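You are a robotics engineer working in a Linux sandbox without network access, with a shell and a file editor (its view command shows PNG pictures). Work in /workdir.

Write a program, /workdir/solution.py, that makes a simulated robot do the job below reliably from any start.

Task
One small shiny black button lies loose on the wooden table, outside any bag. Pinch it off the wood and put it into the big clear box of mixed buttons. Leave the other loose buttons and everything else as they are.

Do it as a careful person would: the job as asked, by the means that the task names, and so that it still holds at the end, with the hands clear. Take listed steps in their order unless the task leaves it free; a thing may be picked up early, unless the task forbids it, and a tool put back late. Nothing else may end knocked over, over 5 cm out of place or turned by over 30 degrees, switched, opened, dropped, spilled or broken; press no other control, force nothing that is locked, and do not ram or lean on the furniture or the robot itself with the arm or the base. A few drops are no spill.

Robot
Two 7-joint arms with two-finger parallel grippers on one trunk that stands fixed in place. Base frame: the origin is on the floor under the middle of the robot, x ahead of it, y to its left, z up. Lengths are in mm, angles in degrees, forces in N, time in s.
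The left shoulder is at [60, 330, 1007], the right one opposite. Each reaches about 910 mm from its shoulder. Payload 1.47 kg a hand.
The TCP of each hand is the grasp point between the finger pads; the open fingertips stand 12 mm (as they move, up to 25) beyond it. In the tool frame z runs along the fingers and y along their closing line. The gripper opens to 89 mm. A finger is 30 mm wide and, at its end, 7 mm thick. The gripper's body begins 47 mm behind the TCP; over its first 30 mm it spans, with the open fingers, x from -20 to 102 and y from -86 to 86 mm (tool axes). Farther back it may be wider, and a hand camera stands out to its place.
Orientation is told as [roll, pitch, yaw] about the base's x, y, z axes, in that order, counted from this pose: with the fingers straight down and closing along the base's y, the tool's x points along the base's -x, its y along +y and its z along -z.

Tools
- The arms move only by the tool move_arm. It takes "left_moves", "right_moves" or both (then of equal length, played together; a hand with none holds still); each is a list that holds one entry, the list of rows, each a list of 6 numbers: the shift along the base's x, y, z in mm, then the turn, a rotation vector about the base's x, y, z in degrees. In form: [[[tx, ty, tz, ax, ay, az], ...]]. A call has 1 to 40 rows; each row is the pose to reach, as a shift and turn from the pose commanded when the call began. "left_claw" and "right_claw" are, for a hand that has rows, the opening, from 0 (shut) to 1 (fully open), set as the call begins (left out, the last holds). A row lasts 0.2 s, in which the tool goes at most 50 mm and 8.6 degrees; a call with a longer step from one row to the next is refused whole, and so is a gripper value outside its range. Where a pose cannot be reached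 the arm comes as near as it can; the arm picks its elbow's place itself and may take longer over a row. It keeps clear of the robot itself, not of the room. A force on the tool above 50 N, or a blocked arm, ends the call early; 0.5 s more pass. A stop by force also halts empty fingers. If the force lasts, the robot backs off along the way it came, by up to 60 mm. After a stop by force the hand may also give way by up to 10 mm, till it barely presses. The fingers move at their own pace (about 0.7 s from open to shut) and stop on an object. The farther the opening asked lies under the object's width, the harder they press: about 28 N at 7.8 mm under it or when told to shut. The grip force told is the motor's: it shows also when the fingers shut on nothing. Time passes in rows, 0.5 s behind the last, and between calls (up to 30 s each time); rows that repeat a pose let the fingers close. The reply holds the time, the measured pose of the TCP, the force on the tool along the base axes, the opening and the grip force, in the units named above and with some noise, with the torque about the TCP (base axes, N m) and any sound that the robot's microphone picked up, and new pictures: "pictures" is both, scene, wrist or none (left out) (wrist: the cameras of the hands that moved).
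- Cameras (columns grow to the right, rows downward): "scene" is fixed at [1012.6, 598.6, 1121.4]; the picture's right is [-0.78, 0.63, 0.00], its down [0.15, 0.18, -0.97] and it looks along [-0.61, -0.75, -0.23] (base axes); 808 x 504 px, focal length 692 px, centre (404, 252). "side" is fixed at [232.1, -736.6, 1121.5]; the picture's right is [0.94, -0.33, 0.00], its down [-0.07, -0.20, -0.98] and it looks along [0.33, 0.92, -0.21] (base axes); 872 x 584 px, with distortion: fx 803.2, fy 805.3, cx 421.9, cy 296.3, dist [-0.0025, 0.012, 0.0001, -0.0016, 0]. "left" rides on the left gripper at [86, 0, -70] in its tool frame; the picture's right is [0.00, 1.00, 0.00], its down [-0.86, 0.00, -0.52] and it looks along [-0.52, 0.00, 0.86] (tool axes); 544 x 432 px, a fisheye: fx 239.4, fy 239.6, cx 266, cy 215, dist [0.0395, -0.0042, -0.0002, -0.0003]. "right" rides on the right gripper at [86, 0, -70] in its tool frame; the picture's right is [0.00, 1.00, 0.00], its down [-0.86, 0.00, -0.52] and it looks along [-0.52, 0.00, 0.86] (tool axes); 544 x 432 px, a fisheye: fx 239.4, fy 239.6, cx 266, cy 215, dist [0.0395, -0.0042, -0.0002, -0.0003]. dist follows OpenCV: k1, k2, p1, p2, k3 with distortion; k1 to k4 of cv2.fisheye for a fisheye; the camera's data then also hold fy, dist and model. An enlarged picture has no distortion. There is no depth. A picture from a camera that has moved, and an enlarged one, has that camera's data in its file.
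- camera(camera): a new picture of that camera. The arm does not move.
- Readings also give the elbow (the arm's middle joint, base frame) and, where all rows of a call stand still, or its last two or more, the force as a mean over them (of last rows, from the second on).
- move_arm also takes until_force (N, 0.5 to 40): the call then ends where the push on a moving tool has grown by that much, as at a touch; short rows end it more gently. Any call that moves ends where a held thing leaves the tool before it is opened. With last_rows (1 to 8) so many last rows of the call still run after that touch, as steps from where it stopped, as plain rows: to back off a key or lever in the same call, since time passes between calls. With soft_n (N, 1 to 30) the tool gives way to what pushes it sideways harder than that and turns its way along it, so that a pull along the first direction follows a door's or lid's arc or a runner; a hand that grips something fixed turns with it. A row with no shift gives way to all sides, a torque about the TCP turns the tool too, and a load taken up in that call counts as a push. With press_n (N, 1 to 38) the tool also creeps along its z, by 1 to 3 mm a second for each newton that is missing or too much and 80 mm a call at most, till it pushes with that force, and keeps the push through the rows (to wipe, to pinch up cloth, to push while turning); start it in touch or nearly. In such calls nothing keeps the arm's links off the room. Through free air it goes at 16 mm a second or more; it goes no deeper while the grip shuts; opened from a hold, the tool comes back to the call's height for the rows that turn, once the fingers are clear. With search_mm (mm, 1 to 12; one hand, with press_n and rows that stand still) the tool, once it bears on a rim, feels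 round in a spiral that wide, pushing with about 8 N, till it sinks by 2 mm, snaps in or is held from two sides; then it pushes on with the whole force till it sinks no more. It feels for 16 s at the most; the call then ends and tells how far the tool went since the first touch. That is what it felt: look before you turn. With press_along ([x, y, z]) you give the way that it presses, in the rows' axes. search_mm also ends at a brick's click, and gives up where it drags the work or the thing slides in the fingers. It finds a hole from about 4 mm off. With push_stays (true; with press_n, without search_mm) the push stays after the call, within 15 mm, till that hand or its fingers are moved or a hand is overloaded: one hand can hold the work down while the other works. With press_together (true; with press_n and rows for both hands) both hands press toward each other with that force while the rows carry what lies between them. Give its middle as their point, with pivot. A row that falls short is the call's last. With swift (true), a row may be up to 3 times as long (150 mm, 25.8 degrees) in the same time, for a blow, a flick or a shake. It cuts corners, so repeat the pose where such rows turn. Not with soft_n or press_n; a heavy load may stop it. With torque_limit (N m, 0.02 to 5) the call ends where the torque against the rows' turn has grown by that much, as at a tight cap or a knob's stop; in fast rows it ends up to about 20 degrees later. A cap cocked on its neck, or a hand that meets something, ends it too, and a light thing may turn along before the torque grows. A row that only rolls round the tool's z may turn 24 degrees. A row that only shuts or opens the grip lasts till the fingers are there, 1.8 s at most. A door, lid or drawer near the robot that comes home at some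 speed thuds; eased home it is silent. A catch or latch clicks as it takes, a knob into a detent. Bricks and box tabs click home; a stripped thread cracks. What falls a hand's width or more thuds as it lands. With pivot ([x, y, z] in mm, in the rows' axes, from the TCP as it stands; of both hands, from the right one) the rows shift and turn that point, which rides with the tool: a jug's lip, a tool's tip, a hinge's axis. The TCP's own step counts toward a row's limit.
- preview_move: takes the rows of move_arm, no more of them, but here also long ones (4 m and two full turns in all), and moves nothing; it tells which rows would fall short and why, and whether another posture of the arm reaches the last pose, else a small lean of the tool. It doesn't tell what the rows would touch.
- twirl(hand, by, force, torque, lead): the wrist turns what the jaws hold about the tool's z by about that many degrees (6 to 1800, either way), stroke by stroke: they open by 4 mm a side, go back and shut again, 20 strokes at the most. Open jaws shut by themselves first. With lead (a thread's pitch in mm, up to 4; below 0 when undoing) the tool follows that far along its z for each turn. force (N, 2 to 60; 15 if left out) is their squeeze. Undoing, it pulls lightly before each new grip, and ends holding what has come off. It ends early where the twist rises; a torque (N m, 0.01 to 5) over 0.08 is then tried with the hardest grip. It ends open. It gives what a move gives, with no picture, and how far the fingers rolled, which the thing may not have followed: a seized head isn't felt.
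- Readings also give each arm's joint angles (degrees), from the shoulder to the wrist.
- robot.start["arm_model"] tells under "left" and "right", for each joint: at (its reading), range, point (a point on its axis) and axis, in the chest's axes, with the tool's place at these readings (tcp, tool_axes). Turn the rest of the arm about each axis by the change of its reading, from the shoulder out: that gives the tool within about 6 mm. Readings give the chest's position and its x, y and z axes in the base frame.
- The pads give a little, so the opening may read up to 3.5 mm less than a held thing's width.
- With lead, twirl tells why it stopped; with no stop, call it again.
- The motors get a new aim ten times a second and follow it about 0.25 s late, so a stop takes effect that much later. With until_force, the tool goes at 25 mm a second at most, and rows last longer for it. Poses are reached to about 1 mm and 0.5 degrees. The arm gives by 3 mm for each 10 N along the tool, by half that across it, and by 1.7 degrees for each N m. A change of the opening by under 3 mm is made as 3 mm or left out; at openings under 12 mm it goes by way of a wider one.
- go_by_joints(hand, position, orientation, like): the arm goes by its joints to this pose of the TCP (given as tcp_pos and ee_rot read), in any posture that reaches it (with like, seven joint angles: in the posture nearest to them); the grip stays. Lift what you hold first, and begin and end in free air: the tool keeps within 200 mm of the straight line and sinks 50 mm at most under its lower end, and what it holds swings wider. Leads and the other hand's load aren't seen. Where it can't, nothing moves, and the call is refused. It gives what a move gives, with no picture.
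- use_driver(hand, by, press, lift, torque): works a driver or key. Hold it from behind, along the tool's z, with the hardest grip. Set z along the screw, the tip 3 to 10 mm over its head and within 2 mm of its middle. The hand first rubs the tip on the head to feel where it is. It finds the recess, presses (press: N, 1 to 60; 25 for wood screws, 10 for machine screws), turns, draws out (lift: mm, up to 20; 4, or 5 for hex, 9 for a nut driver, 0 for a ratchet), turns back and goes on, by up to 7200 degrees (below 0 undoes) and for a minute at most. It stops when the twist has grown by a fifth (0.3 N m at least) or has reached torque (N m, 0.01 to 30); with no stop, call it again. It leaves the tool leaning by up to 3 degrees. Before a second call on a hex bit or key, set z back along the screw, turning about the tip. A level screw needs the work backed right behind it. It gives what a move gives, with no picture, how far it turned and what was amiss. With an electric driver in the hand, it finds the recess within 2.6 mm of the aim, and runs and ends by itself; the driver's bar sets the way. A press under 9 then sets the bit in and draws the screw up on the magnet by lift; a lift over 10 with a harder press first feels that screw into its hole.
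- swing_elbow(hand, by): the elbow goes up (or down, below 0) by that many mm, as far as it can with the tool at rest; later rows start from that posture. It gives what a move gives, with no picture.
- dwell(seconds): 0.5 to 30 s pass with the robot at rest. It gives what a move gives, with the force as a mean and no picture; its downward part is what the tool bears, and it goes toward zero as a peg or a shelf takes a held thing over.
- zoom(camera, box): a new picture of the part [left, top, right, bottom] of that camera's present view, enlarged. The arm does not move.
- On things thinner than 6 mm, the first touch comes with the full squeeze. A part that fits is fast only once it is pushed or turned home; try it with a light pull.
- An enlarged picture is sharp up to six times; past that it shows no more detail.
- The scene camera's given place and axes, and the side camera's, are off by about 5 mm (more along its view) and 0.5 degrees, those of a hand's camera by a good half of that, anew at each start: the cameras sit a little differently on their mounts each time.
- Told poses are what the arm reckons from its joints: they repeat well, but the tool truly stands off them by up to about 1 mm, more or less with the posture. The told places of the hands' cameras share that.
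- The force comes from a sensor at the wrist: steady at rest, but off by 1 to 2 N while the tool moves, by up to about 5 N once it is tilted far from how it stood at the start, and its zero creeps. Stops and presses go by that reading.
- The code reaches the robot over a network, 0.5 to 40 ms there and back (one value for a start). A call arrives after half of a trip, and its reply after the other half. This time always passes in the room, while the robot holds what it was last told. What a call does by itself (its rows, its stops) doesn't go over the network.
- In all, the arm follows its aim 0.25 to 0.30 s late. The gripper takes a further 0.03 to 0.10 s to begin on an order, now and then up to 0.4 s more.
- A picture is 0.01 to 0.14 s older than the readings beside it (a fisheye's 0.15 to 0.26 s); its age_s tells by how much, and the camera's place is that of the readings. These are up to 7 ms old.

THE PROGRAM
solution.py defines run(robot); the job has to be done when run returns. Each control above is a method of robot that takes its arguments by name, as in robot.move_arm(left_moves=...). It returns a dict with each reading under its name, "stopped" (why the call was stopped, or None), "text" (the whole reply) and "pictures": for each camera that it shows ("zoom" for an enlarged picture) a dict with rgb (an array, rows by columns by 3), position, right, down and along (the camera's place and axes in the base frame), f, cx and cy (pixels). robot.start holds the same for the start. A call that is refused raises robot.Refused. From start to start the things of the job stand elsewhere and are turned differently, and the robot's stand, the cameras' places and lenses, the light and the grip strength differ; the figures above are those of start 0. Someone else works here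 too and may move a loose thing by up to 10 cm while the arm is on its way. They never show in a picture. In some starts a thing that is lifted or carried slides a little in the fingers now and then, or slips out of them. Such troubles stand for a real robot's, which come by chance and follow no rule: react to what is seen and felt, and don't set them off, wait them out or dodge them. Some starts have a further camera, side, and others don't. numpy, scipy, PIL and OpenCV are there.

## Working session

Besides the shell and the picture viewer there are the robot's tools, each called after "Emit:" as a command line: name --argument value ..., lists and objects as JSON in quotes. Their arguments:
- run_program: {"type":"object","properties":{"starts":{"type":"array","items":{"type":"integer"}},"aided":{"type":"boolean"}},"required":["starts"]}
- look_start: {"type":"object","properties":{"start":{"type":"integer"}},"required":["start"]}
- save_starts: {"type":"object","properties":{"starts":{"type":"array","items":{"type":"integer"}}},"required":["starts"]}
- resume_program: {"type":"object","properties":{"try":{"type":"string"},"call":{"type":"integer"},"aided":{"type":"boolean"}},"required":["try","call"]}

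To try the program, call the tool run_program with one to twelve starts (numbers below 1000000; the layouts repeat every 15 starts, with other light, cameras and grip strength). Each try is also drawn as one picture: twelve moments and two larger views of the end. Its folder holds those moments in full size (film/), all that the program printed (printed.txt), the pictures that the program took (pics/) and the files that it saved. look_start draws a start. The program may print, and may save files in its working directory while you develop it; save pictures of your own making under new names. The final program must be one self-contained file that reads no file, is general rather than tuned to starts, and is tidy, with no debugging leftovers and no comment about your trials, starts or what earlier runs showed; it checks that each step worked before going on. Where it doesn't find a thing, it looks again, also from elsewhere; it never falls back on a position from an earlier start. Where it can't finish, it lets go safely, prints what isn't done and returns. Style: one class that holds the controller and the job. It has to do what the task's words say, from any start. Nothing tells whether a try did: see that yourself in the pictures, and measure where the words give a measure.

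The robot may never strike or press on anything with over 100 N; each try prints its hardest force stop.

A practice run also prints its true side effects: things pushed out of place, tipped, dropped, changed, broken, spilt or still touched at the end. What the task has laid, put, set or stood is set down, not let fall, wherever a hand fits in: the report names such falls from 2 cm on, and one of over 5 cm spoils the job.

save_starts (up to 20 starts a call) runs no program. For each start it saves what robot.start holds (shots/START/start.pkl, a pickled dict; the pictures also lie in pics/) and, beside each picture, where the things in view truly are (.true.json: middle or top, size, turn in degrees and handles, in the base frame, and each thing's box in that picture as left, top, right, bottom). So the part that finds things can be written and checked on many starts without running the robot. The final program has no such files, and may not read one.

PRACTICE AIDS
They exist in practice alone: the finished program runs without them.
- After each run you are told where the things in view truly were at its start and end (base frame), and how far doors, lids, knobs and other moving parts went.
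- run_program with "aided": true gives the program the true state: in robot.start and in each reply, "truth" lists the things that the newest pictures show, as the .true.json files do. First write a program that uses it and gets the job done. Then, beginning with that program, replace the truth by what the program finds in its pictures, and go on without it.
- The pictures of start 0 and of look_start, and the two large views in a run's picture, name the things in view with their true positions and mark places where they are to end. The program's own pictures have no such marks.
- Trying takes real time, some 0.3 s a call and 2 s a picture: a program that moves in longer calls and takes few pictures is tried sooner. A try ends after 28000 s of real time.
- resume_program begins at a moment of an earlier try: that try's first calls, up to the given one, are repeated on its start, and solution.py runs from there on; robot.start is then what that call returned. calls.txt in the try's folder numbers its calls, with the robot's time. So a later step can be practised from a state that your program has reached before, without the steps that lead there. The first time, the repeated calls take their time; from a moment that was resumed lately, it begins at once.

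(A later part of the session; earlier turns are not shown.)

Emit:
run_program --starts '[1210,1212,1215,1217,1218,1219,1220,1224]' --aided true

```text
start 1210: the program ran to its end; ended at 150 s after 146 calls; force stops 0; side effects: none; picture: runs/122_start1210/film.png
truly, at the start (base frame, mm): small button middle [428.0, 274.0, 741.0], turned 79.0 degrees; button box middle [722.0, 0.0, 779.0], turned -44.0 degrees; baseball cap middle [577.0, 387.0, 768.0]; zip bag middle [581.0, 195.0, 740.0]; large button middle [608.0, 114.0, 742.0], turned 52.0 degrees; large button middle [625.0, 142.0, 742.0], turned 12.0 degrees; large button middle [652.0, 158.0, 742.0], turned -28.0 degrees; small button middle [692.0, 179.0, 741.0], turned 79.0 degrees
truly, at the end (base frame, mm): small button middle [587.0, 195.0, 745.0], turned -147.0 degrees; button box middle [722.0, 0.0, 779.0], turned -44.0 degrees
top 69 h0.0w11.9 bag0/0d | h1.0w11.9 bag4/-0d | h0.9w11.9 bag4/6d | h0.9w2.8- h1.1w11.9 bag17/-4d |

start 1212: the program ran to its end; ended at 181 s after 215 calls; force stops 0; side effects: none; picture: runs/122_start1212/film.png
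truly, at the start (base frame, mm): small button middle [538.0, 53.0, 741.0], turned -79.0 degrees; button box middle [722.0, -71.0, 779.0], turned -44.0 degrees; baseball cap middle [578.0, 316.0, 768.0]; zip bag middle [581.0, 124.0, 740.0]; large button middle [608.0, 43.0, 742.0], turned 52.0 degrees; large button middle [625.0, 71.0, 742.0], turned 12.0 degrees; large button middle [652.0, 87.0, 742.0], turned -28.0 degrees; small button middle [692.0, 108.0, 741.0], turned 79.0 degrees; zip bag middle [720.0, 133.0, 741.0]
truly, at the end (base frame, mm): small button middle [578.0, 135.0, 746.0], turned 169.0 degrees; button box middle [722.0, -71.0, 779.0], turned -44.0 degrees
top 68 h0.0w12.1 bag0/0d | h0.0w12.1 bag1/-1d | h0.9w0.0- h1.0w12.1 bag14/-9d | h0.9w12.1 bag19/-2d |

start 1215: the program ran to its end; ended at 291 s after 351 calls; force stops 0; side effects: button black is still touched; picture: runs/122_start1215/film.png
truly, at the start (base frame, mm): small button middle [443.0, 164.0, 741.0], turned 13.0 degrees; button box middle [652.0, -70.0, 779.0], turned -44.0 degrees; baseball cap middle [507.0, 317.0, 768.0]; zip bag middle [511.0, 124.0, 740.0]; large button middle [554.0, 71.0, 742.0], turned 12.0 degrees; large button middle [538.0, 44.0, 742.0], turned 52.0 degrees; large button middle [581.0, 87.0, 742.0], turned -28.0 degrees; small button middle [621.0, 109.0, 741.0], turned 79.0 degrees; zip bag middle [649.0, 133.0, 741.0]; zip bag middle [681.0, 209.0, 741.0]; zip bag middle [681.0, 191.0, 740.0]; zip bag middle [705.0, 124.0, 743.0]; zip bag middle [713.0, 235.0, 742.0]
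truly, at the end (base frame, mm): small button middle [311.0, 632.0, 1127.0], turned -17.0 degrees; button box middle [652.0, -70.0, 779.0], turned -44.0 degrees
top 69 h0.0w11.9 bag0/0d | h1.1w2.5- F1.3w0.0 h0.9w2.5-- h1.0w11.9 bag6/3d | h1.2w11.9 bag6/9d | F1.2w0.0 h1.2w2.5- h1.2w2.9-- h1.1w2.5- lost

start 1217: the program ran to its end; ended at 176 s after 166 calls; force stops 0; side effects: none; picture: runs/122_start1217/film.png
truly, at the start (base frame, mm): small button middle [536.0, 95.0, 741.0], turned 137.0 degrees; button box middle [722.0, -70.0, 779.0], turned -44.0 degrees; zip bag middle [581.0, 124.0, 740.0]; baseball cap middle [577.0, 317.0, 768.0]; large button middle [608.0, 44.0, 742.0], turned 52.0 degrees; large button middle [625.0, 71.0, 742.0], turned 12.0 degrees; large button middle [652.0, 87.0, 742.0], turned -28.0 degrees; small button middle [692.0, 109.0, 741.0], turned 79.0 degrees; zip bag middle [720.0, 133.0, 741.0]; zip bag middle [752.0, 191.0, 740.0]; zip bag middle [752.0, 209.0, 741.0]; zip bag middle [776.0, 124.0, 743.0]
truly, at the end (base frame, mm): small button middle [684.0, 71.0, 741.0], turned 43.0 degrees; button box middle [723.0, -70.0, 779.0], turned -44.0 degrees
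top 66 h0.0w11.9 bag0/0d | h1.0w11.6 bag2/-5d | h1.0w2.7- h0.9w2.7- h0.8w1.6---- unpinched

start 1218: the program ran to its end; ended at 210 s after 192 calls; force stops 0; side effects: none; picture: runs/122_start1218/film.png
truly, at the start (base frame, mm): small button middle [439.0, 176.0, 741.0], turned 110.0 degrees; button box middle [687.0, -35.0, 779.0], turned -44.0 degrees; large button middle [573.0, 79.0, 742.0], turned 52.0 degrees; baseball cap middle [542.0, 352.0, 768.0]; large button middle [590.0, 107.0, 742.0], turned 12.0 degrees
truly, at the end (base frame, mm): small button middle [554.0, 117.0, 741.0], turned -40.0 degrees; button box middle [687.0, -35.0, 779.0], turned -44.0 degrees
top 71 h0.1w12.0 bag0/0d | h0.8w2.8- h1.1w2.5-- h1.1w0.0- h0.7w0.8- h0.9w0.0- unpinched

start 1219: the program ran to its end; ended at 165 s after 164 calls; force stops 0; side effects: none; picture: runs/122_start1219/film.png
truly, at the start (base frame, mm): small button middle [474.0, 209.0, 741.0], turned -42.0 degrees; button box middle [722.0, -70.0, 779.0], turned -44.0 degrees; baseball cap middle [577.0, 317.0, 768.0]; zip bag middle [581.0, 124.0, 740.0]; large button middle [608.0, 44.0, 742.0], turned 52.0 degrees
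truly, at the end (base frame, mm): small button middle [567.0, 180.0, 741.0], turned -94.0 degrees; button box middle [722.0, -70.0, 779.0], turned -44.0 degrees
top 68 h0.0w11.8 bag0/0d | h0.1w11.8 bag0/0d | h1.0w11.8 bag4/1d | h1.1w0.0- h1.1w0.0- h0.1w11.8 bag9/-9d |

start 1220: the program ran to its end; ended at 155 s after 192 calls; force stops 0; side effects: button black is still touched; picture: runs/122_start1220/film.png
truly, at the start (base frame, mm): small button middle [415.0, 275.0, 741.0], turned 134.0 degrees; button box middle [722.0, 0.0, 779.0], turned -44.0 degrees; baseball cap middle [578.0, 387.0, 768.0]; zip bag middle [581.0, 195.0, 740.0]; large button middle [625.0, 142.0, 742.0], turned 12.0 degrees; large button middle [608.0, 114.0, 742.0], turned 52.0 degrees; large button middle [652.0, 157.0, 742.0], turned -28.0 degrees; small button middle [692.0, 179.0, 741.0], turned 79.0 degrees; zip bag middle [720.0, 204.0, 741.0]; zip bag middle [752.0, 279.0, 741.0]
truly, at the end (base frame, mm): small button middle [299.0, 607.0, 1127.0], turned -163.0 degrees; button box middle [722.0, 0.0, 779.0], turned -44.0 degrees
top 72 h0.1w11.9 bag0/0d | h1.0w2.8- h1.0w11.9 bag11/-3d | h0.9w6.6- lost

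start 1224: the program ran to its end; ended at 275 s after 278 calls; force stops 0; side effects: none; picture: runs/122_start1224/film.png
truly, at the start (base frame, mm): small button middle [421.0, 159.0, 741.0], turned 60.0 degrees; button box middle [722.0, -71.0, 779.0], turned -44.0 degrees; baseball cap middle [578.0, 316.0, 768.0]; zip bag middle [581.0, 124.0, 740.0]
truly, at the end (base frame, mm): small button middle [592.0, 109.0, 742.0], turned -93.0 degrees; button box middle [722.0, -71.0, 779.0], turned -44.0 degrees
top 68---- h0.0w12.0 bag0/0d |- h1.3w2.4- h1.4w2.9-- h1.2w2.9-- unpinched
```

```bash
cd /workdir && ls && wc -l job_v18b.py job.py job_v17.py && diff job_v18b.py job.py
```

```text
__pycache__
base.py
blobs.pkl
cases.pkl
closeups.pkl
cmp.pkl
data.py
devwrap.py
dl.py
exp1.py
exp10.py
exp11.py
exp12.py
exp13.py
exp14.py
exp15.py
exp16.py
exp16b.py
exp17.py
exp18.py
exp19.py
exp2.py
exp20.py
exp21.py
exp22.py
exp23.py
exp24.py
exp25.py
exp26.py
exp27.py
exp28.py
exp29.py
exp3.py
exp30.py
exp31.py
exp32.py
exp33.py
exp34.py
exp35.py
exp36.py
exp37.py
exp38.py
exp39.py
exp4.py
exp40.py
exp41.py
exp42.py
exp5.py
exp6.py
exp7.py
exp8.py
exp9.py
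exph.py
explore8.py
geo.py
hd.py
heaps.pkl
hh.npy
jaws.pkl
job.py
job_sweep.py
job_try.py
job_v1.py
job_v10.py
job_v11.py
job_v11a.py
job_v12.py
job_v13.py
job_v14.py
job_v14a.py
job_v15.py
job_v16.py
job_v17.py
job_v18a.py
job_v18b.py
job_v2.py
job_v3.py
job_v4.py
job_v5.py
job_v6.py
job_v7.py
job_v8.py
job_v9.py
mont.py
ov.py
pics
plat.py
pv.py
ref.pkl
runs
shots
shots.py
solution.py
spots.pkl
start0
t1.py
t10.py
t11.py
t12.py
t13.py
t14.py
t15.py
t16.py
t17.py
t18.py
t19.py
t2.py
t20.py
t21.py
t22.py
t23.py
t24.py
t25.py
t26.py
t3.py
t30.py
t31.py
t32.py
t33.py
t34.py
t35.py
t36.py
t37.py
t38.py
t39.py
t4.py
t40.py
t41.py
t42.py
t5.py
t50.py
t51.py
t52.py
t53.py
t54.py
t55.py
t56.py
t57.py
t58.py
t59.py
t6.py
t60.py
t61.py
t62.py
t63.py
t64.py
t65.py
t66.py
t7.py
t70.py
t71.py
t72.py
t73.py
t74.py
t75.py
t76.py
t77.pkl
t77.py
t78.py
t79.py
t8.py
t80.py
t81.py
t82.py
t83.py
t84.py
t85.py
t86.py
t87.py
t9.py
t90.py
t91.py
t92.py
t93.py
t94.py
t95.py
t96.py
t97.py
tips.py
tl.py
tracks.pkl
v
vis.py
zs.py
zs2.py
   890 job_v18b.py
   904 job.py
   885 job_v17.py
  2679 total
667a668,683
>     def grip_faces(self):
>         """Take a button that stands on edge by its upper half, clear of any bag under it."""
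>         self.overhang = BUTTON_WIDTH / 2
>         self.move(self.tcp() + [0.0, 0.0, self.overhang])
>         self.stay(4, opening=0.0)
>         return self.holding() and abs(self.opening() - BUTTON_THICKNESS) < 1.0
> 
>     def grip_edges(self):
>         """Take a button that lies flat by its edges."""
>         self.overhang = 0.0
>         self.squeeze()
>         if self.opening() > BUTTON_WIDTH + 6.0:
>             self.step_up()
>             self.squeeze()
>         return self.holding() and self.opening() > BUTTON_WIDTH - 4.0
> 
696,703c712,717
<             self.squeeze()
<             if self.opening() > BUTTON_WIDTH + 6.0:
<                 self.step_up()
<                 self.squeeze()
<             # A grip by its faces will do on bare wood; elsewhere it may have caught a bag too.
<             by_faces = (button["on_edge"] and button["on_wood"]
<                         and abs(self.opening() - BUTTON_THICKNESS) < 1.0)
<             if self.holding() and (by_faces or self.opening() > BUTTON_WIDTH - 4.0):
---
>             if button["on_edge"]:
>                 if self.grip_faces():
>                     return True
>                 self.stay(4, opening=OPENING)
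>                 self.feel_down(-20.0)
>             if self.grip_edges():
778c792
<         needed = np.minimum(sample(lowest, self.map, curve) + CLEARANCE, CROSSING)
---
>         needed = np.minimum(sample(lowest, self.map, curve) + CLEARANCE, CROSSING) + self.overhang
```

```bash
cd /workdir && cat job_v18b.py | sed -n 1,420p
```

```text
"""Pinch the loose black button off the table and set it down in the box of mixed buttons.

The left hand does the job; the right one stands aside and keeps its camera on the box.
Lengths are in mm, angles in degrees and forces in N.
"""
import cv2
import numpy as np
from scipy import ndimage
from scipy.spatial.transform import Rotation

# The things of the job.
BUTTON_WIDTH, BUTTON_THICKNESS = 12.0, 3.0
BOX_SIZE, BOX_HEIGHT, RIM_WIDTH = np.array([262.0, 178.0]), 78.0, 15.0

# The hand, in tool axes.
TOOL_DOWN = np.diag([-1.0, 1.0, -1.0])
CAMERA_MOUNT = np.array([86.0, 0.0, -70.0])
FULL_OPENING, OPENING = 89.0, 24.0
TIP = 25.3  # how far the fingertips stand beyond the TCP at small openings
FINGER_WIDTH, FINGER_THICKNESS = 30.0, 7.0
TIP_EDGE = 13.1  # x of the fingertips' outline as the hand's camera sees it
# Its parts as (height over the fingertips, least x, most x, half width along y).
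HAND_PARTS = [(0, -15, 15, 19), (17, -15, 15, 27), (38, -20, 20, 45), (45, -20, 20, 58),
              (72, -20, 40, 62), (85, -20, 102, 62)]

# The arms.
SHOULDERS = {"left": (60.0, 330.0), "right": (60.0, -330.0)}
UPRIGHT_REACH = 705.0  # how far from its shoulder an arm holds the tool upright
HAND_LENGTH = 220.0  # reach gained for each radian that the tool leans out
WRIST_RANGE = 165.0  # how far the last joint may roll either way
SLANT = 65.0  # how far the hand lies back, camera up, to reach under the box's rim
STAND_OFF, STAND_HEIGHT = 100.0, 35.0  # where it halts to look: behind the button, over the table
CORNER = 13.0  # how far the button then lies ahead of the TCP, between the fingers' low corners

# Where the hands look from, as (x, y, yaw); the left hand's places come in stereo pairs.
LOOK_Z = 1040.0
WATCH_POST = (620.0, -350.0, 5.0)
LOOKOUTS = [((650.0, 130.0, 45.0), (530.0, 150.0, 45.0)),
            ((700.0, 330.0, 45.0), (600.0, 390.0, 45.0)),
            ((400.0, 300.0, 90.0), (400.0, 180.0, 90.0)),
            ((620.0, 0.0, 10.0), (500.0, 0.0, 10.0))]
# Postures far from the joints' ends, with the hand upright and with it laid back.
UPRIGHT = [20.0, 0.0, 0.0, 100.0, 0.0, 80.0, -115.0]
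LAID_BACK = [20.0, 0.0, 0.0, 130.0, 0.0, -20.0, 0.0]
MAP_CENTRE, MAP_HALF, MAP_STEP = (620.0, 100.0), 480.0, 3.0

WOOD, FILM = 0.28, 0.12  # least warmth of bare wood, and of wood seen through film
BOX_MATCH = 0.45  # least score of a fit that counts as the box
FREE = 0.7  # a button lies free if wood or film makes up this part of the ground around it
CLEARANCE = 10.0  # kept between the moving hand and whatever is under it
CROSSING = BOX_HEIGHT + 7.0  # height of the fingertips as they carry the button over the rim
HOVER = BOX_HEIGHT + 25.0  # fingertips this high pass well over everything on the table
LANDING = (-30.0, 0.0)  # from the box's middle: far from its walls, on the side easier to reach
HEAP_GAP = 1.0  # left between the fingertips and the heap's top, whose buttons would cling to them
SHEDDING = 15.0  # how far over the heap the fingers shut and open to shed a clinging button
SETTLING = 12.0  # seconds for which the fingers cover the button once it is let go
STILL = 5.0  # seconds for which the heap then has to lie still
WELL_INSIDE = 40.0  # what is let go this far inside the rim lands on the heap
TOUCH = 3.0
NUDGE = 12.0  # enough to ease the box aside by the few mm that a button at its foot needs
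ATTEMPTS, MISSES = 20, 8


def turn(yaw):
    cos, sin = np.cos(np.radians(yaw)), np.sin(np.radians(yaw))
    return np.array([[cos, -sin], [sin, cos]])


def tool_plane(yaw):
    """The x and y axes of the upright tool, as columns in the base's x and y."""
    return turn(yaw) @ TOOL_DOWN[:2, :2]


def square_grid(centre, half, step):
    ticks = np.arange(-half, half + step / 2, step)
    return np.dstack(np.meshgrid(centre[0] + ticks, centre[1] + ticks, indexing="ij"))


def at_height(points, z):
    return np.concatenate([points, np.full((*np.shape(points)[:-1], 1), z)], axis=-1)


def lean(places, hand="left"):
    """Rotation vectors (radians) that lean the tool out as far as it takes to reach places."""
    outward = np.asarray(places)[..., :2] - SHOULDERS[hand]
    distance = np.linalg.norm(outward, axis=-1, keepdims=True)
    angle = np.clip((distance - UPRIGHT_REACH) / HAND_LENGTH, 0.0, 0.7)
    return angle * np.cross(at_height(outward / distance, 0.0), [0.0, 0.0, 1.0])


def tip_drop(place, slant):
    """How far the lower fingertip hangs under the TCP at this place, at the most."""
    angle = np.linalg.norm(lean(place)) + np.radians(slant)
    return TIP * np.cos(angle) + (OPENING / 2 + FINGER_THICKNESS) * np.sin(angle)


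def sample(layer, grid, points):
    """The values that a layer over a square grid has at these points."""
    cells = (points - grid[0, 0]) / (grid[1, 0, 0] - grid[0, 0, 0])
    return ndimage.map_coordinates(layer, np.moveaxis(cells, -1, 0), order=0, mode="nearest")


def peak(score):
    return np.unravel_index(np.argmax(score), score.shape)


def blur(image, sigma):
    return cv2.GaussianBlur(image.astype(np.float32), (0, 0), sigma)


def mean_under(image, mask):
    """For each pixel, the image's mean under the mask centred on it."""
    kernel = (mask / mask.sum()).astype(np.float32)
    return cv2.filter2D(image.astype(np.float32), -1, kernel, borderType=cv2.BORDER_CONSTANT)


def morph(mask, operation, diameter):
    size = int(round(diameter)) | 1
    disc = cv2.getStructuringElement(cv2.MORPH_ELLIPSE, (size, size))
    return cv2.morphologyEx(mask.astype(np.uint8), operation, disc) > 0


def warmth(image):
    """Red against blue, whatever the brightness: high on wood, 0 on grey, below 0 on blue."""
    return (image[..., 0] - image[..., 2]) / (image[..., 0] + image[..., 2] + 12.0)


def woody(image, least=WOOD):
    red, green, blue = np.moveaxis(image, -1, 0)
    hue = (green - blue) / np.maximum(red - blue, 1.0)
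    return (warmth(image) > least) & (hue > 0.25) & (hue < 0.85)


def detail(image, fine, coarse):
    grey = np.log(image.mean(axis=-1) + 12.0)
    return blur(grey, fine) - blur(grey, coarse)


def project(picture, points):
    """Pixel columns and rows of base-frame points, and whether they lie in the picture."""
    axes = np.array([picture["right"], picture["down"], picture["along"]])
    x, y, z = np.moveaxis((points - picture["position"]) @ axes.T, -1, 0)
    radius = np.hypot(x, y) + 1e-9
    angle = np.arctan2(radius, z)
    if picture.get("model") == "fisheye":
        reach = angle * np.polyval([*picture["dist"][::-1], 1.0], angle ** 2)
    else:
        reach = radius / np.maximum(z, 1e-3)
    column = picture["cx"] + picture["f"] * reach * x / radius
    row = picture["cy"] + picture.get("fy", picture["f"]) * reach * y / radius
    rows, columns = picture["rgb"].shape[:2]
    inside = (column > 0) & (column < columns - 1) & (row > 0) & (row < rows - 1)
    return column, row, inside & (angle < np.radians(61.0))


def behind_hand(picture, points):
    """Which points the hand, opened to OPENING, hides from its own camera."""
    x, y, z = np.moveaxis((points - picture["position"]) @ picture["tool"], -1, 0)
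    scale = (CAMERA_MOUNT[0] - FINGER_WIDTH / 2) / np.maximum(-x, 1e-6)
    across, depth = np.abs(y * scale), CAMERA_MOUNT[2] + z * scale
    fingers = across < np.interp(depth, [-30, -15, 5, TIP], [62, 34, 29, 22])
    return (depth < -30) | (fingers & (depth < TIP + 5))


def colours_at(picture, points):
    column, row, inside = project(picture, points)
    image = cv2.remap(picture["rgb"], np.float32(column), np.float32(row), cv2.INTER_LINEAR)
    return image.astype(np.float32), inside


def top_view(picture, grid, z):
    """The picture laid onto a level grid at height z, and where it shows that grid."""
    points = at_height(grid, z)
    image, inside = colours_at(picture, points)
    return image, inside & ~behind_hand(picture, points)


def likeness(pair, grid, z):
    """How well two pictures agree at each grid point, if what they show there is at height z."""
    (first, seen_first), (second, seen_second) = (top_view(p, grid, z) for p in pair)
    a, b = detail(first, 0.7, 4.0), detail(second, 0.7, 4.0)
    spread = np.sqrt((blur(a * a, 3.0) + 1e-4) * (blur(b * b, 3.0) + 1e-4))
    return blur(a * b, 3.0) / spread * (seen_first & seen_second), woody(first) & woody(second)


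def table_height(pair, grid, levels):
    """The level at which the wood in two pictures agrees best, or None."""
    scores = []
    for z in levels:
        agreement, wood = likeness(pair, grid, z)
        scores.append(agreement[wood].sum() / max(wood.sum(), 2000))
    return levels[np.argmax(scores)] if max(scores) > 0.4 else None


def stereo_heights(pair, grid, table_z, step):
    """How high over the table the things on a grid stand; NaN where the pictures don't tell."""
    heights = np.arange(0.0, BOX_HEIGHT + 8.0, step)
    agreement = np.array([likeness(pair, grid, table_z + height)[0] for height in heights])
    return np.where(agreement.max(axis=0) > 0.6, heights[agreement.argmax(axis=0)], np.nan)


def has_stirred(pair, centre, z):
    """Whether anything near this place has moved between two pictures from the same pose."""
    points = at_height(square_grid(centre, 50.0, 1.0), z)
    a, b = (blur(colours_at(picture, points)[0], 1.5) for picture in pair)
    return np.abs(a / a.mean(axis=(0, 1)) - b / b.mean(axis=(0, 1))).max() > 0.35


def clings(before, picture):
    """Whether a picture shows a thing at the fingertips that one from the same pose did not."""
    points = picture["tcp"] + at_height(square_grid((0.0, 0.0), 32.0, 1.0), -TIP)
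    a, b = (np.log(blur(colours_at({**picture, "rgb": rgb}, points)[0], 0.8) + 25.0)
            for rgb in (before["rgb"], picture["rgb"]))
    b -= np.median(b - a, axis=(0, 1))
    near = np.ones((5, 5))  # the pose repeats only within a few mm
    change = np.maximum(b - cv2.dilate(a, near), cv2.erode(a, near) - b).max(axis=-1)
    return morph(change > 0.2, cv2.MORPH_OPEN, 3.0).sum() > 7


def fit_box(picture, grid, table_z):
    """(score, middle, yaw) of the best bright rim of the box's size around a busy filling."""
    step = grid[1, 0, 0] - grid[0, 0, 0]
    image, seen = top_view(picture, grid, table_z + BOX_HEIGHT)
    slope = np.gradient(blur(np.log(image[..., 2] + 15.0), 3.0 / step), step)
    hessian = np.array([np.gradient(part, step) for part in slope])
    busy = np.sqrt(blur(detail(image, 1.5 / step, 6.0 / step) ** 2, 6.0 / step)) * seen
    busy = np.minimum(busy / np.percentile(busy[seen], 95), 1.0)
    around = square_grid((0.0, 0.0), 56 * step, step)
    best = (0.0, None, None)
    for yaw in range(-90, 90, 2):
        outward = np.abs(around @ turn(yaw)) - BOX_SIZE / 2
        bends = [np.einsum("i,ijkl,j->kl", axis, hessian, axis) for axis in turn(yaw).T]
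        rim = 0.0
        for across, along in ((0, 1), (1, 0)):
            ridge = np.clip((-bends[across] - np.abs(bends[along])) / 0.005, 0.0, 1.0) * seen
            sides = (np.abs(outward[..., across] + 4.0) < 2.0) & (outward[..., along] < -30.0)
            rim = rim + mean_under(ridge, sides) / 2
        score = rim * mean_under(busy, (outward < -25.0).all(axis=-1))
        if score.max() > best[0]:
            best = (score.max(), grid[peak(score)], yaw)
    return best


def black_buttons(picture, centre, half, table_z):
    """Every dark, colourless spot of the button's size that has some wood or film around it."""
    step = 0.4
    grid = square_grid(centre, half, step)
    image, seen = top_view(picture, grid, table_z + BUTTON_THICKNESS)
    image = blur(image, 1.0)
    red = image[..., 0]
    ground = cv2.morphologyEx(red, cv2.MORPH_CLOSE, np.ones((int(22 / step),) * 2, np.uint8))
    dark = seen & ((red < 0.45 * ground) | ((red < 0.62 * ground) & (warmth(image) < 0.2)))
    dark = morph(morph(dark, cv2.MORPH_CLOSE, 2.0 / step), cv2.MORPH_OPEN, 2.0 / step)
    # The seams between the boards are dark too, but brown.
    colourless = morph(dark & (warmth(image) < 0.3), cv2.MORPH_OPEN, 2.0 / step)
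    labels = ndimage.label(dark & morph(colourless, cv2.MORPH_DILATE, 6.0 / step))[0]
    pad, found = int(8 / step), []
    for label, bounds in enumerate(ndimage.find_objects(labels), 1):
        if any(part.start < pad or part.stop > len(grid) - pad for part in bounds):
            continue
        window = tuple(slice(part.start - pad, part.stop + pad) for part in bounds)
        spot, patch = labels[window] == label, image[window]
        outward = ndimage.distance_transform_edt(~spot) * step
        ring = (outward > 2.5) & (outward < 7.0)
        around = np.median(patch[ring], axis=0)
        body = spot & (warmth(patch) < max(0.55 * warmth(around), 0.12))  # without its shadow
        # Where it mirrors the wood it is brown, but darker than a shadow and wider than a seam.
        body |= morph(body | (spot & (patch[..., 0] < 0.3 * around[0])), cv2.MORPH_OPEN, 6.0 / step)
        if not max(16.0 / step ** 2, 0.3 * spot.sum()) < body.sum() < 240.0 / step ** 2:
            continue
        points, colour = grid[window][body], np.median(patch[body], axis=0)
        spread, axes = np.linalg.eigh(np.cov(points.T))
        width, length = 4 * np.sqrt(np.abs(spread))
        free = woody(patch, FILM)[ring].mean()
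        if (7.0 < length < 21.0 and free > 0.35 and seen[window][ring].mean() > 0.9
                and warmth(colour) > -0.35 and colour.max() < 0.55 * around.mean()):
            found.append({"place": points.mean(axis=0), "axis": axes[:, 1], "free": free,
                          "on_edge": width < 0.7 * length,
                          "on_wood": woody(patch)[ring].mean() > 0.8})
    return found


def between_jaws(picture, opening, aim):
    """The button's tool x and y near `aim`, and the camera's error that the fingertips show."""
    grid = square_grid((0.0, 0.0), 32.0, 0.25)
    points = picture["tcp"] + at_height(grid, TIP) @ picture["tool"].T
    image = blur(colours_at(picture, points)[0], 1.0)
    # The ground is warmer than the button and the fingers, or, where film covers it, brighter.
    ground = np.maximum(warmth(image), 0.0) + 0.3 * np.log(image[..., 0] + 12.0)
    x, y = np.moveaxis(grid, -1, 0)
    back, out = TIP_EDGE - x, np.abs(y) - opening / 2
    tips = (back > 0) & (back < 4) & (out > 0) & (out < FINGER_THICKNESS)
    beside = (back > -3) & (back < 4) & (out > -3) & (out < FINGER_THICKNESS + 4) & ~tips
    score = mean_under(ground, beside) - mean_under(ground, tips)
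    score *= np.abs(grid).max(axis=-1) < 10.0
    if score.max() < 0.1:
        return None, None
    camera_error = grid[peak(score)]
    flat = np.hypot(x, y) - BUTTON_WIDTH / 2
    on_edge = np.maximum(np.abs(x) - 6.5, np.abs(y) - BUTTON_THICKNESS / 2)
    best, found = 0.18, None
    for outline, parallax in ((flat, 3.0), (on_edge, 8.5)):
        places = grid - camera_error + [parallax, 0.0]
        in_gap = (np.abs(places - aim) < [10.0, opening / 2 - 4.0]).all(axis=-1)
        beside = (outline > 0.5) & (outline < 2.0)
        score = (mean_under(ground, beside) - mean_under(ground, outline < 0.0)) * in_gap
        if score.max() > best:
            best, found = score.max(), places[peak(score)]
    return found, camera_error


def hand_underside(yaw, margin):
    """Points under the hand's parts, from the TCP, and their heights over the fingertips."""
    points = square_grid((0.0, 0.0), 120.0, MAP_STEP).reshape(-1, 2)
    x, y = (points @ tool_plane(yaw)).T
    heights = np.full(len(points), np.inf)
    for height, least, most, half in reversed(HAND_PARTS):
        heights[(x > least - margin) & (x < most + margin) & (np.abs(y) < half + margin)] = height
    return points[np.isfinite(heights)], heights[np.isfinite(heights)]


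def sight_lines():
    """Points on the camera's lines of sight to the fingertips: tool x and y, and height."""
    tips = np.array([[TIP_EDGE + 4.0, side * (OPENING / 2 + 4.0), 0.0] for side in (-1, 0, 1)])
    camera = [*CAMERA_MOUNT[:2], TIP - CAMERA_MOUNT[2]]
    lines = tips + np.linspace(0.2, 1.0, 20)[:, None, None] * (camera - tips)
    return lines[..., :2], lines[..., 2]


class ButtonJob:
    def __init__(self, robot):
        self.robot = robot
        self.state = robot.start
        self.yaw, self.slant = 0.0, 0.0
        self.camera_error = np.zeros(3)  # how far the left camera is off its told place (tool axes)
        self.map = square_grid(MAP_CENTRE, MAP_HALF, MAP_STEP)
        self.wood = np.zeros(self.map.shape[:2], bool)
        self.relief = np.full(self.map.shape[:2], np.nan)  # heights over the table
        self.inland = None  # distances from the table's edge, below 0 off the table
        self.seen_z = None  # the table's height as the left camera sees it
        self.table_z = None  # the same, until the fingers have felt it
        self.box = None  # its middle and yaw
        self.lookouts = None  # the pair of places from which it was found
        self.first_pictures = []  # how the table looked before anything was touched
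        self.heap_top = None  # how high the buttons lie in the box
        self.last_place = np.full(2, np.inf)  # where the button was last seen or held
        self.missed_yaws = []
        self.false_leads = []  # places where a closer look showed no button
        self.overhang = 0.0  # how far the held button stands out below the fingertips
        self.thud = False  # whether something was heard to fall since the last pinch began
        self.clinging = False  # whether a button from the box hangs on the fingers

    # Moving

    def take(self, reply):
        self.state = reply
        self.thud = self.thud or "thud" in (reply.get("heard") or "")

    def tcp(self, hand="left"):
        return np.array(self.state[f"{hand}_tcp_pos"], float)

    def attitude(self, hand="left"):
        return Rotation.from_euler("xyz", self.state[f"{hand}_ee_rot"], degrees=True)

    def opening(self):
        return self.state["left_gripper_width"]

    def holding(self):
        return self.state["left_gripper_force"] > 5.0 and 1.2 < self.opening() < BUTTON_WIDTH + 2.0

    def tip_height(self):
        return self.tcp()[2] - tip_drop(self.tcp(), self.slant) - self.table_z

    def over(self, place, height):
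        """The TCP position that puts the fingertips this high over a place on the table."""
        return np.array([*place, self.table_z + height + tip_drop(place, self.slant)])

    def rows(self, points, yaw, hand="left", step=45.0):
        """Rows that take a hand through these TCP positions, fingers down, at this yaw."""
        wanted = Rotation.from_euler("yz", [self.slant, yaw], degrees=True)
        twist = wanted * self.attitude(hand).inv()
        rows = [np.zeros(6)]
        for point in np.reshape(points, (-1, 3)):
            swing = (Rotation.from_rotvec(lean(point, hand)) * twist).as_rotvec(degrees=True)
            goal = np.array([point - self.tcp(hand), swing]).ravel()
            way, angle = np.linalg.norm((goal - rows[-1]).reshape(2, 3), axis=1)
            rows.extend(np.linspace(rows[-1], goal, int(max(way / step, angle / 8.0)) + 2)[1:])
        return np.array(rows[1:]).tolist()

    def play(self, rows, hand="left", opening=None, **options):
        """Play rows on one hand; returns why the call stopped early, if it did."""
        options[f"{hand}_moves"] = [rows]
        if opening is not None:
            options[f"{hand}_claw"] = opening / FULL_OPENING
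        self.take(self.robot.move_arm(**options))
        return self.state["stopped"]

    def move(self, points, yaw=None, step=45.0, **options):
        self.yaw = self.yaw if yaw is None else yaw
        return self.play(self.rows(points, self.yaw, step=step), **options)

    def travel(self, points, yaw=None, **options):
        """A move through free air, in which nothing may stop the hand."""
        while yaw is not None and abs(yaw - self.yaw) > 150.0:
            self.travel(self.tcp(), (yaw + self.yaw) / 2)
        stopped = self.move(points, yaw, **options)
        if stopped:
            raise RuntimeError(f"the hand was stopped on its way ({stopped})")

    def stay(self, count=1, **options):
        return self.play([[0.0] * 6] * count, **options)

    def rise(self):
        if self.table_z is not None and self.tip_height() < HOVER - 2.0:
            self.move(self.over(self.tcp()[:2], HOVER), step=20.0)

    def feel_down(self, lowest):
        """Go straight down till the fingers touch; False if they meet nothing over `lowest`."""
        step = max(4.0, (self.tip_height() - lowest) / 35.0)
        return bool(self.move(self.over(self.tcp()[:2], lowest), step=step, until_force=TOUCH))
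```

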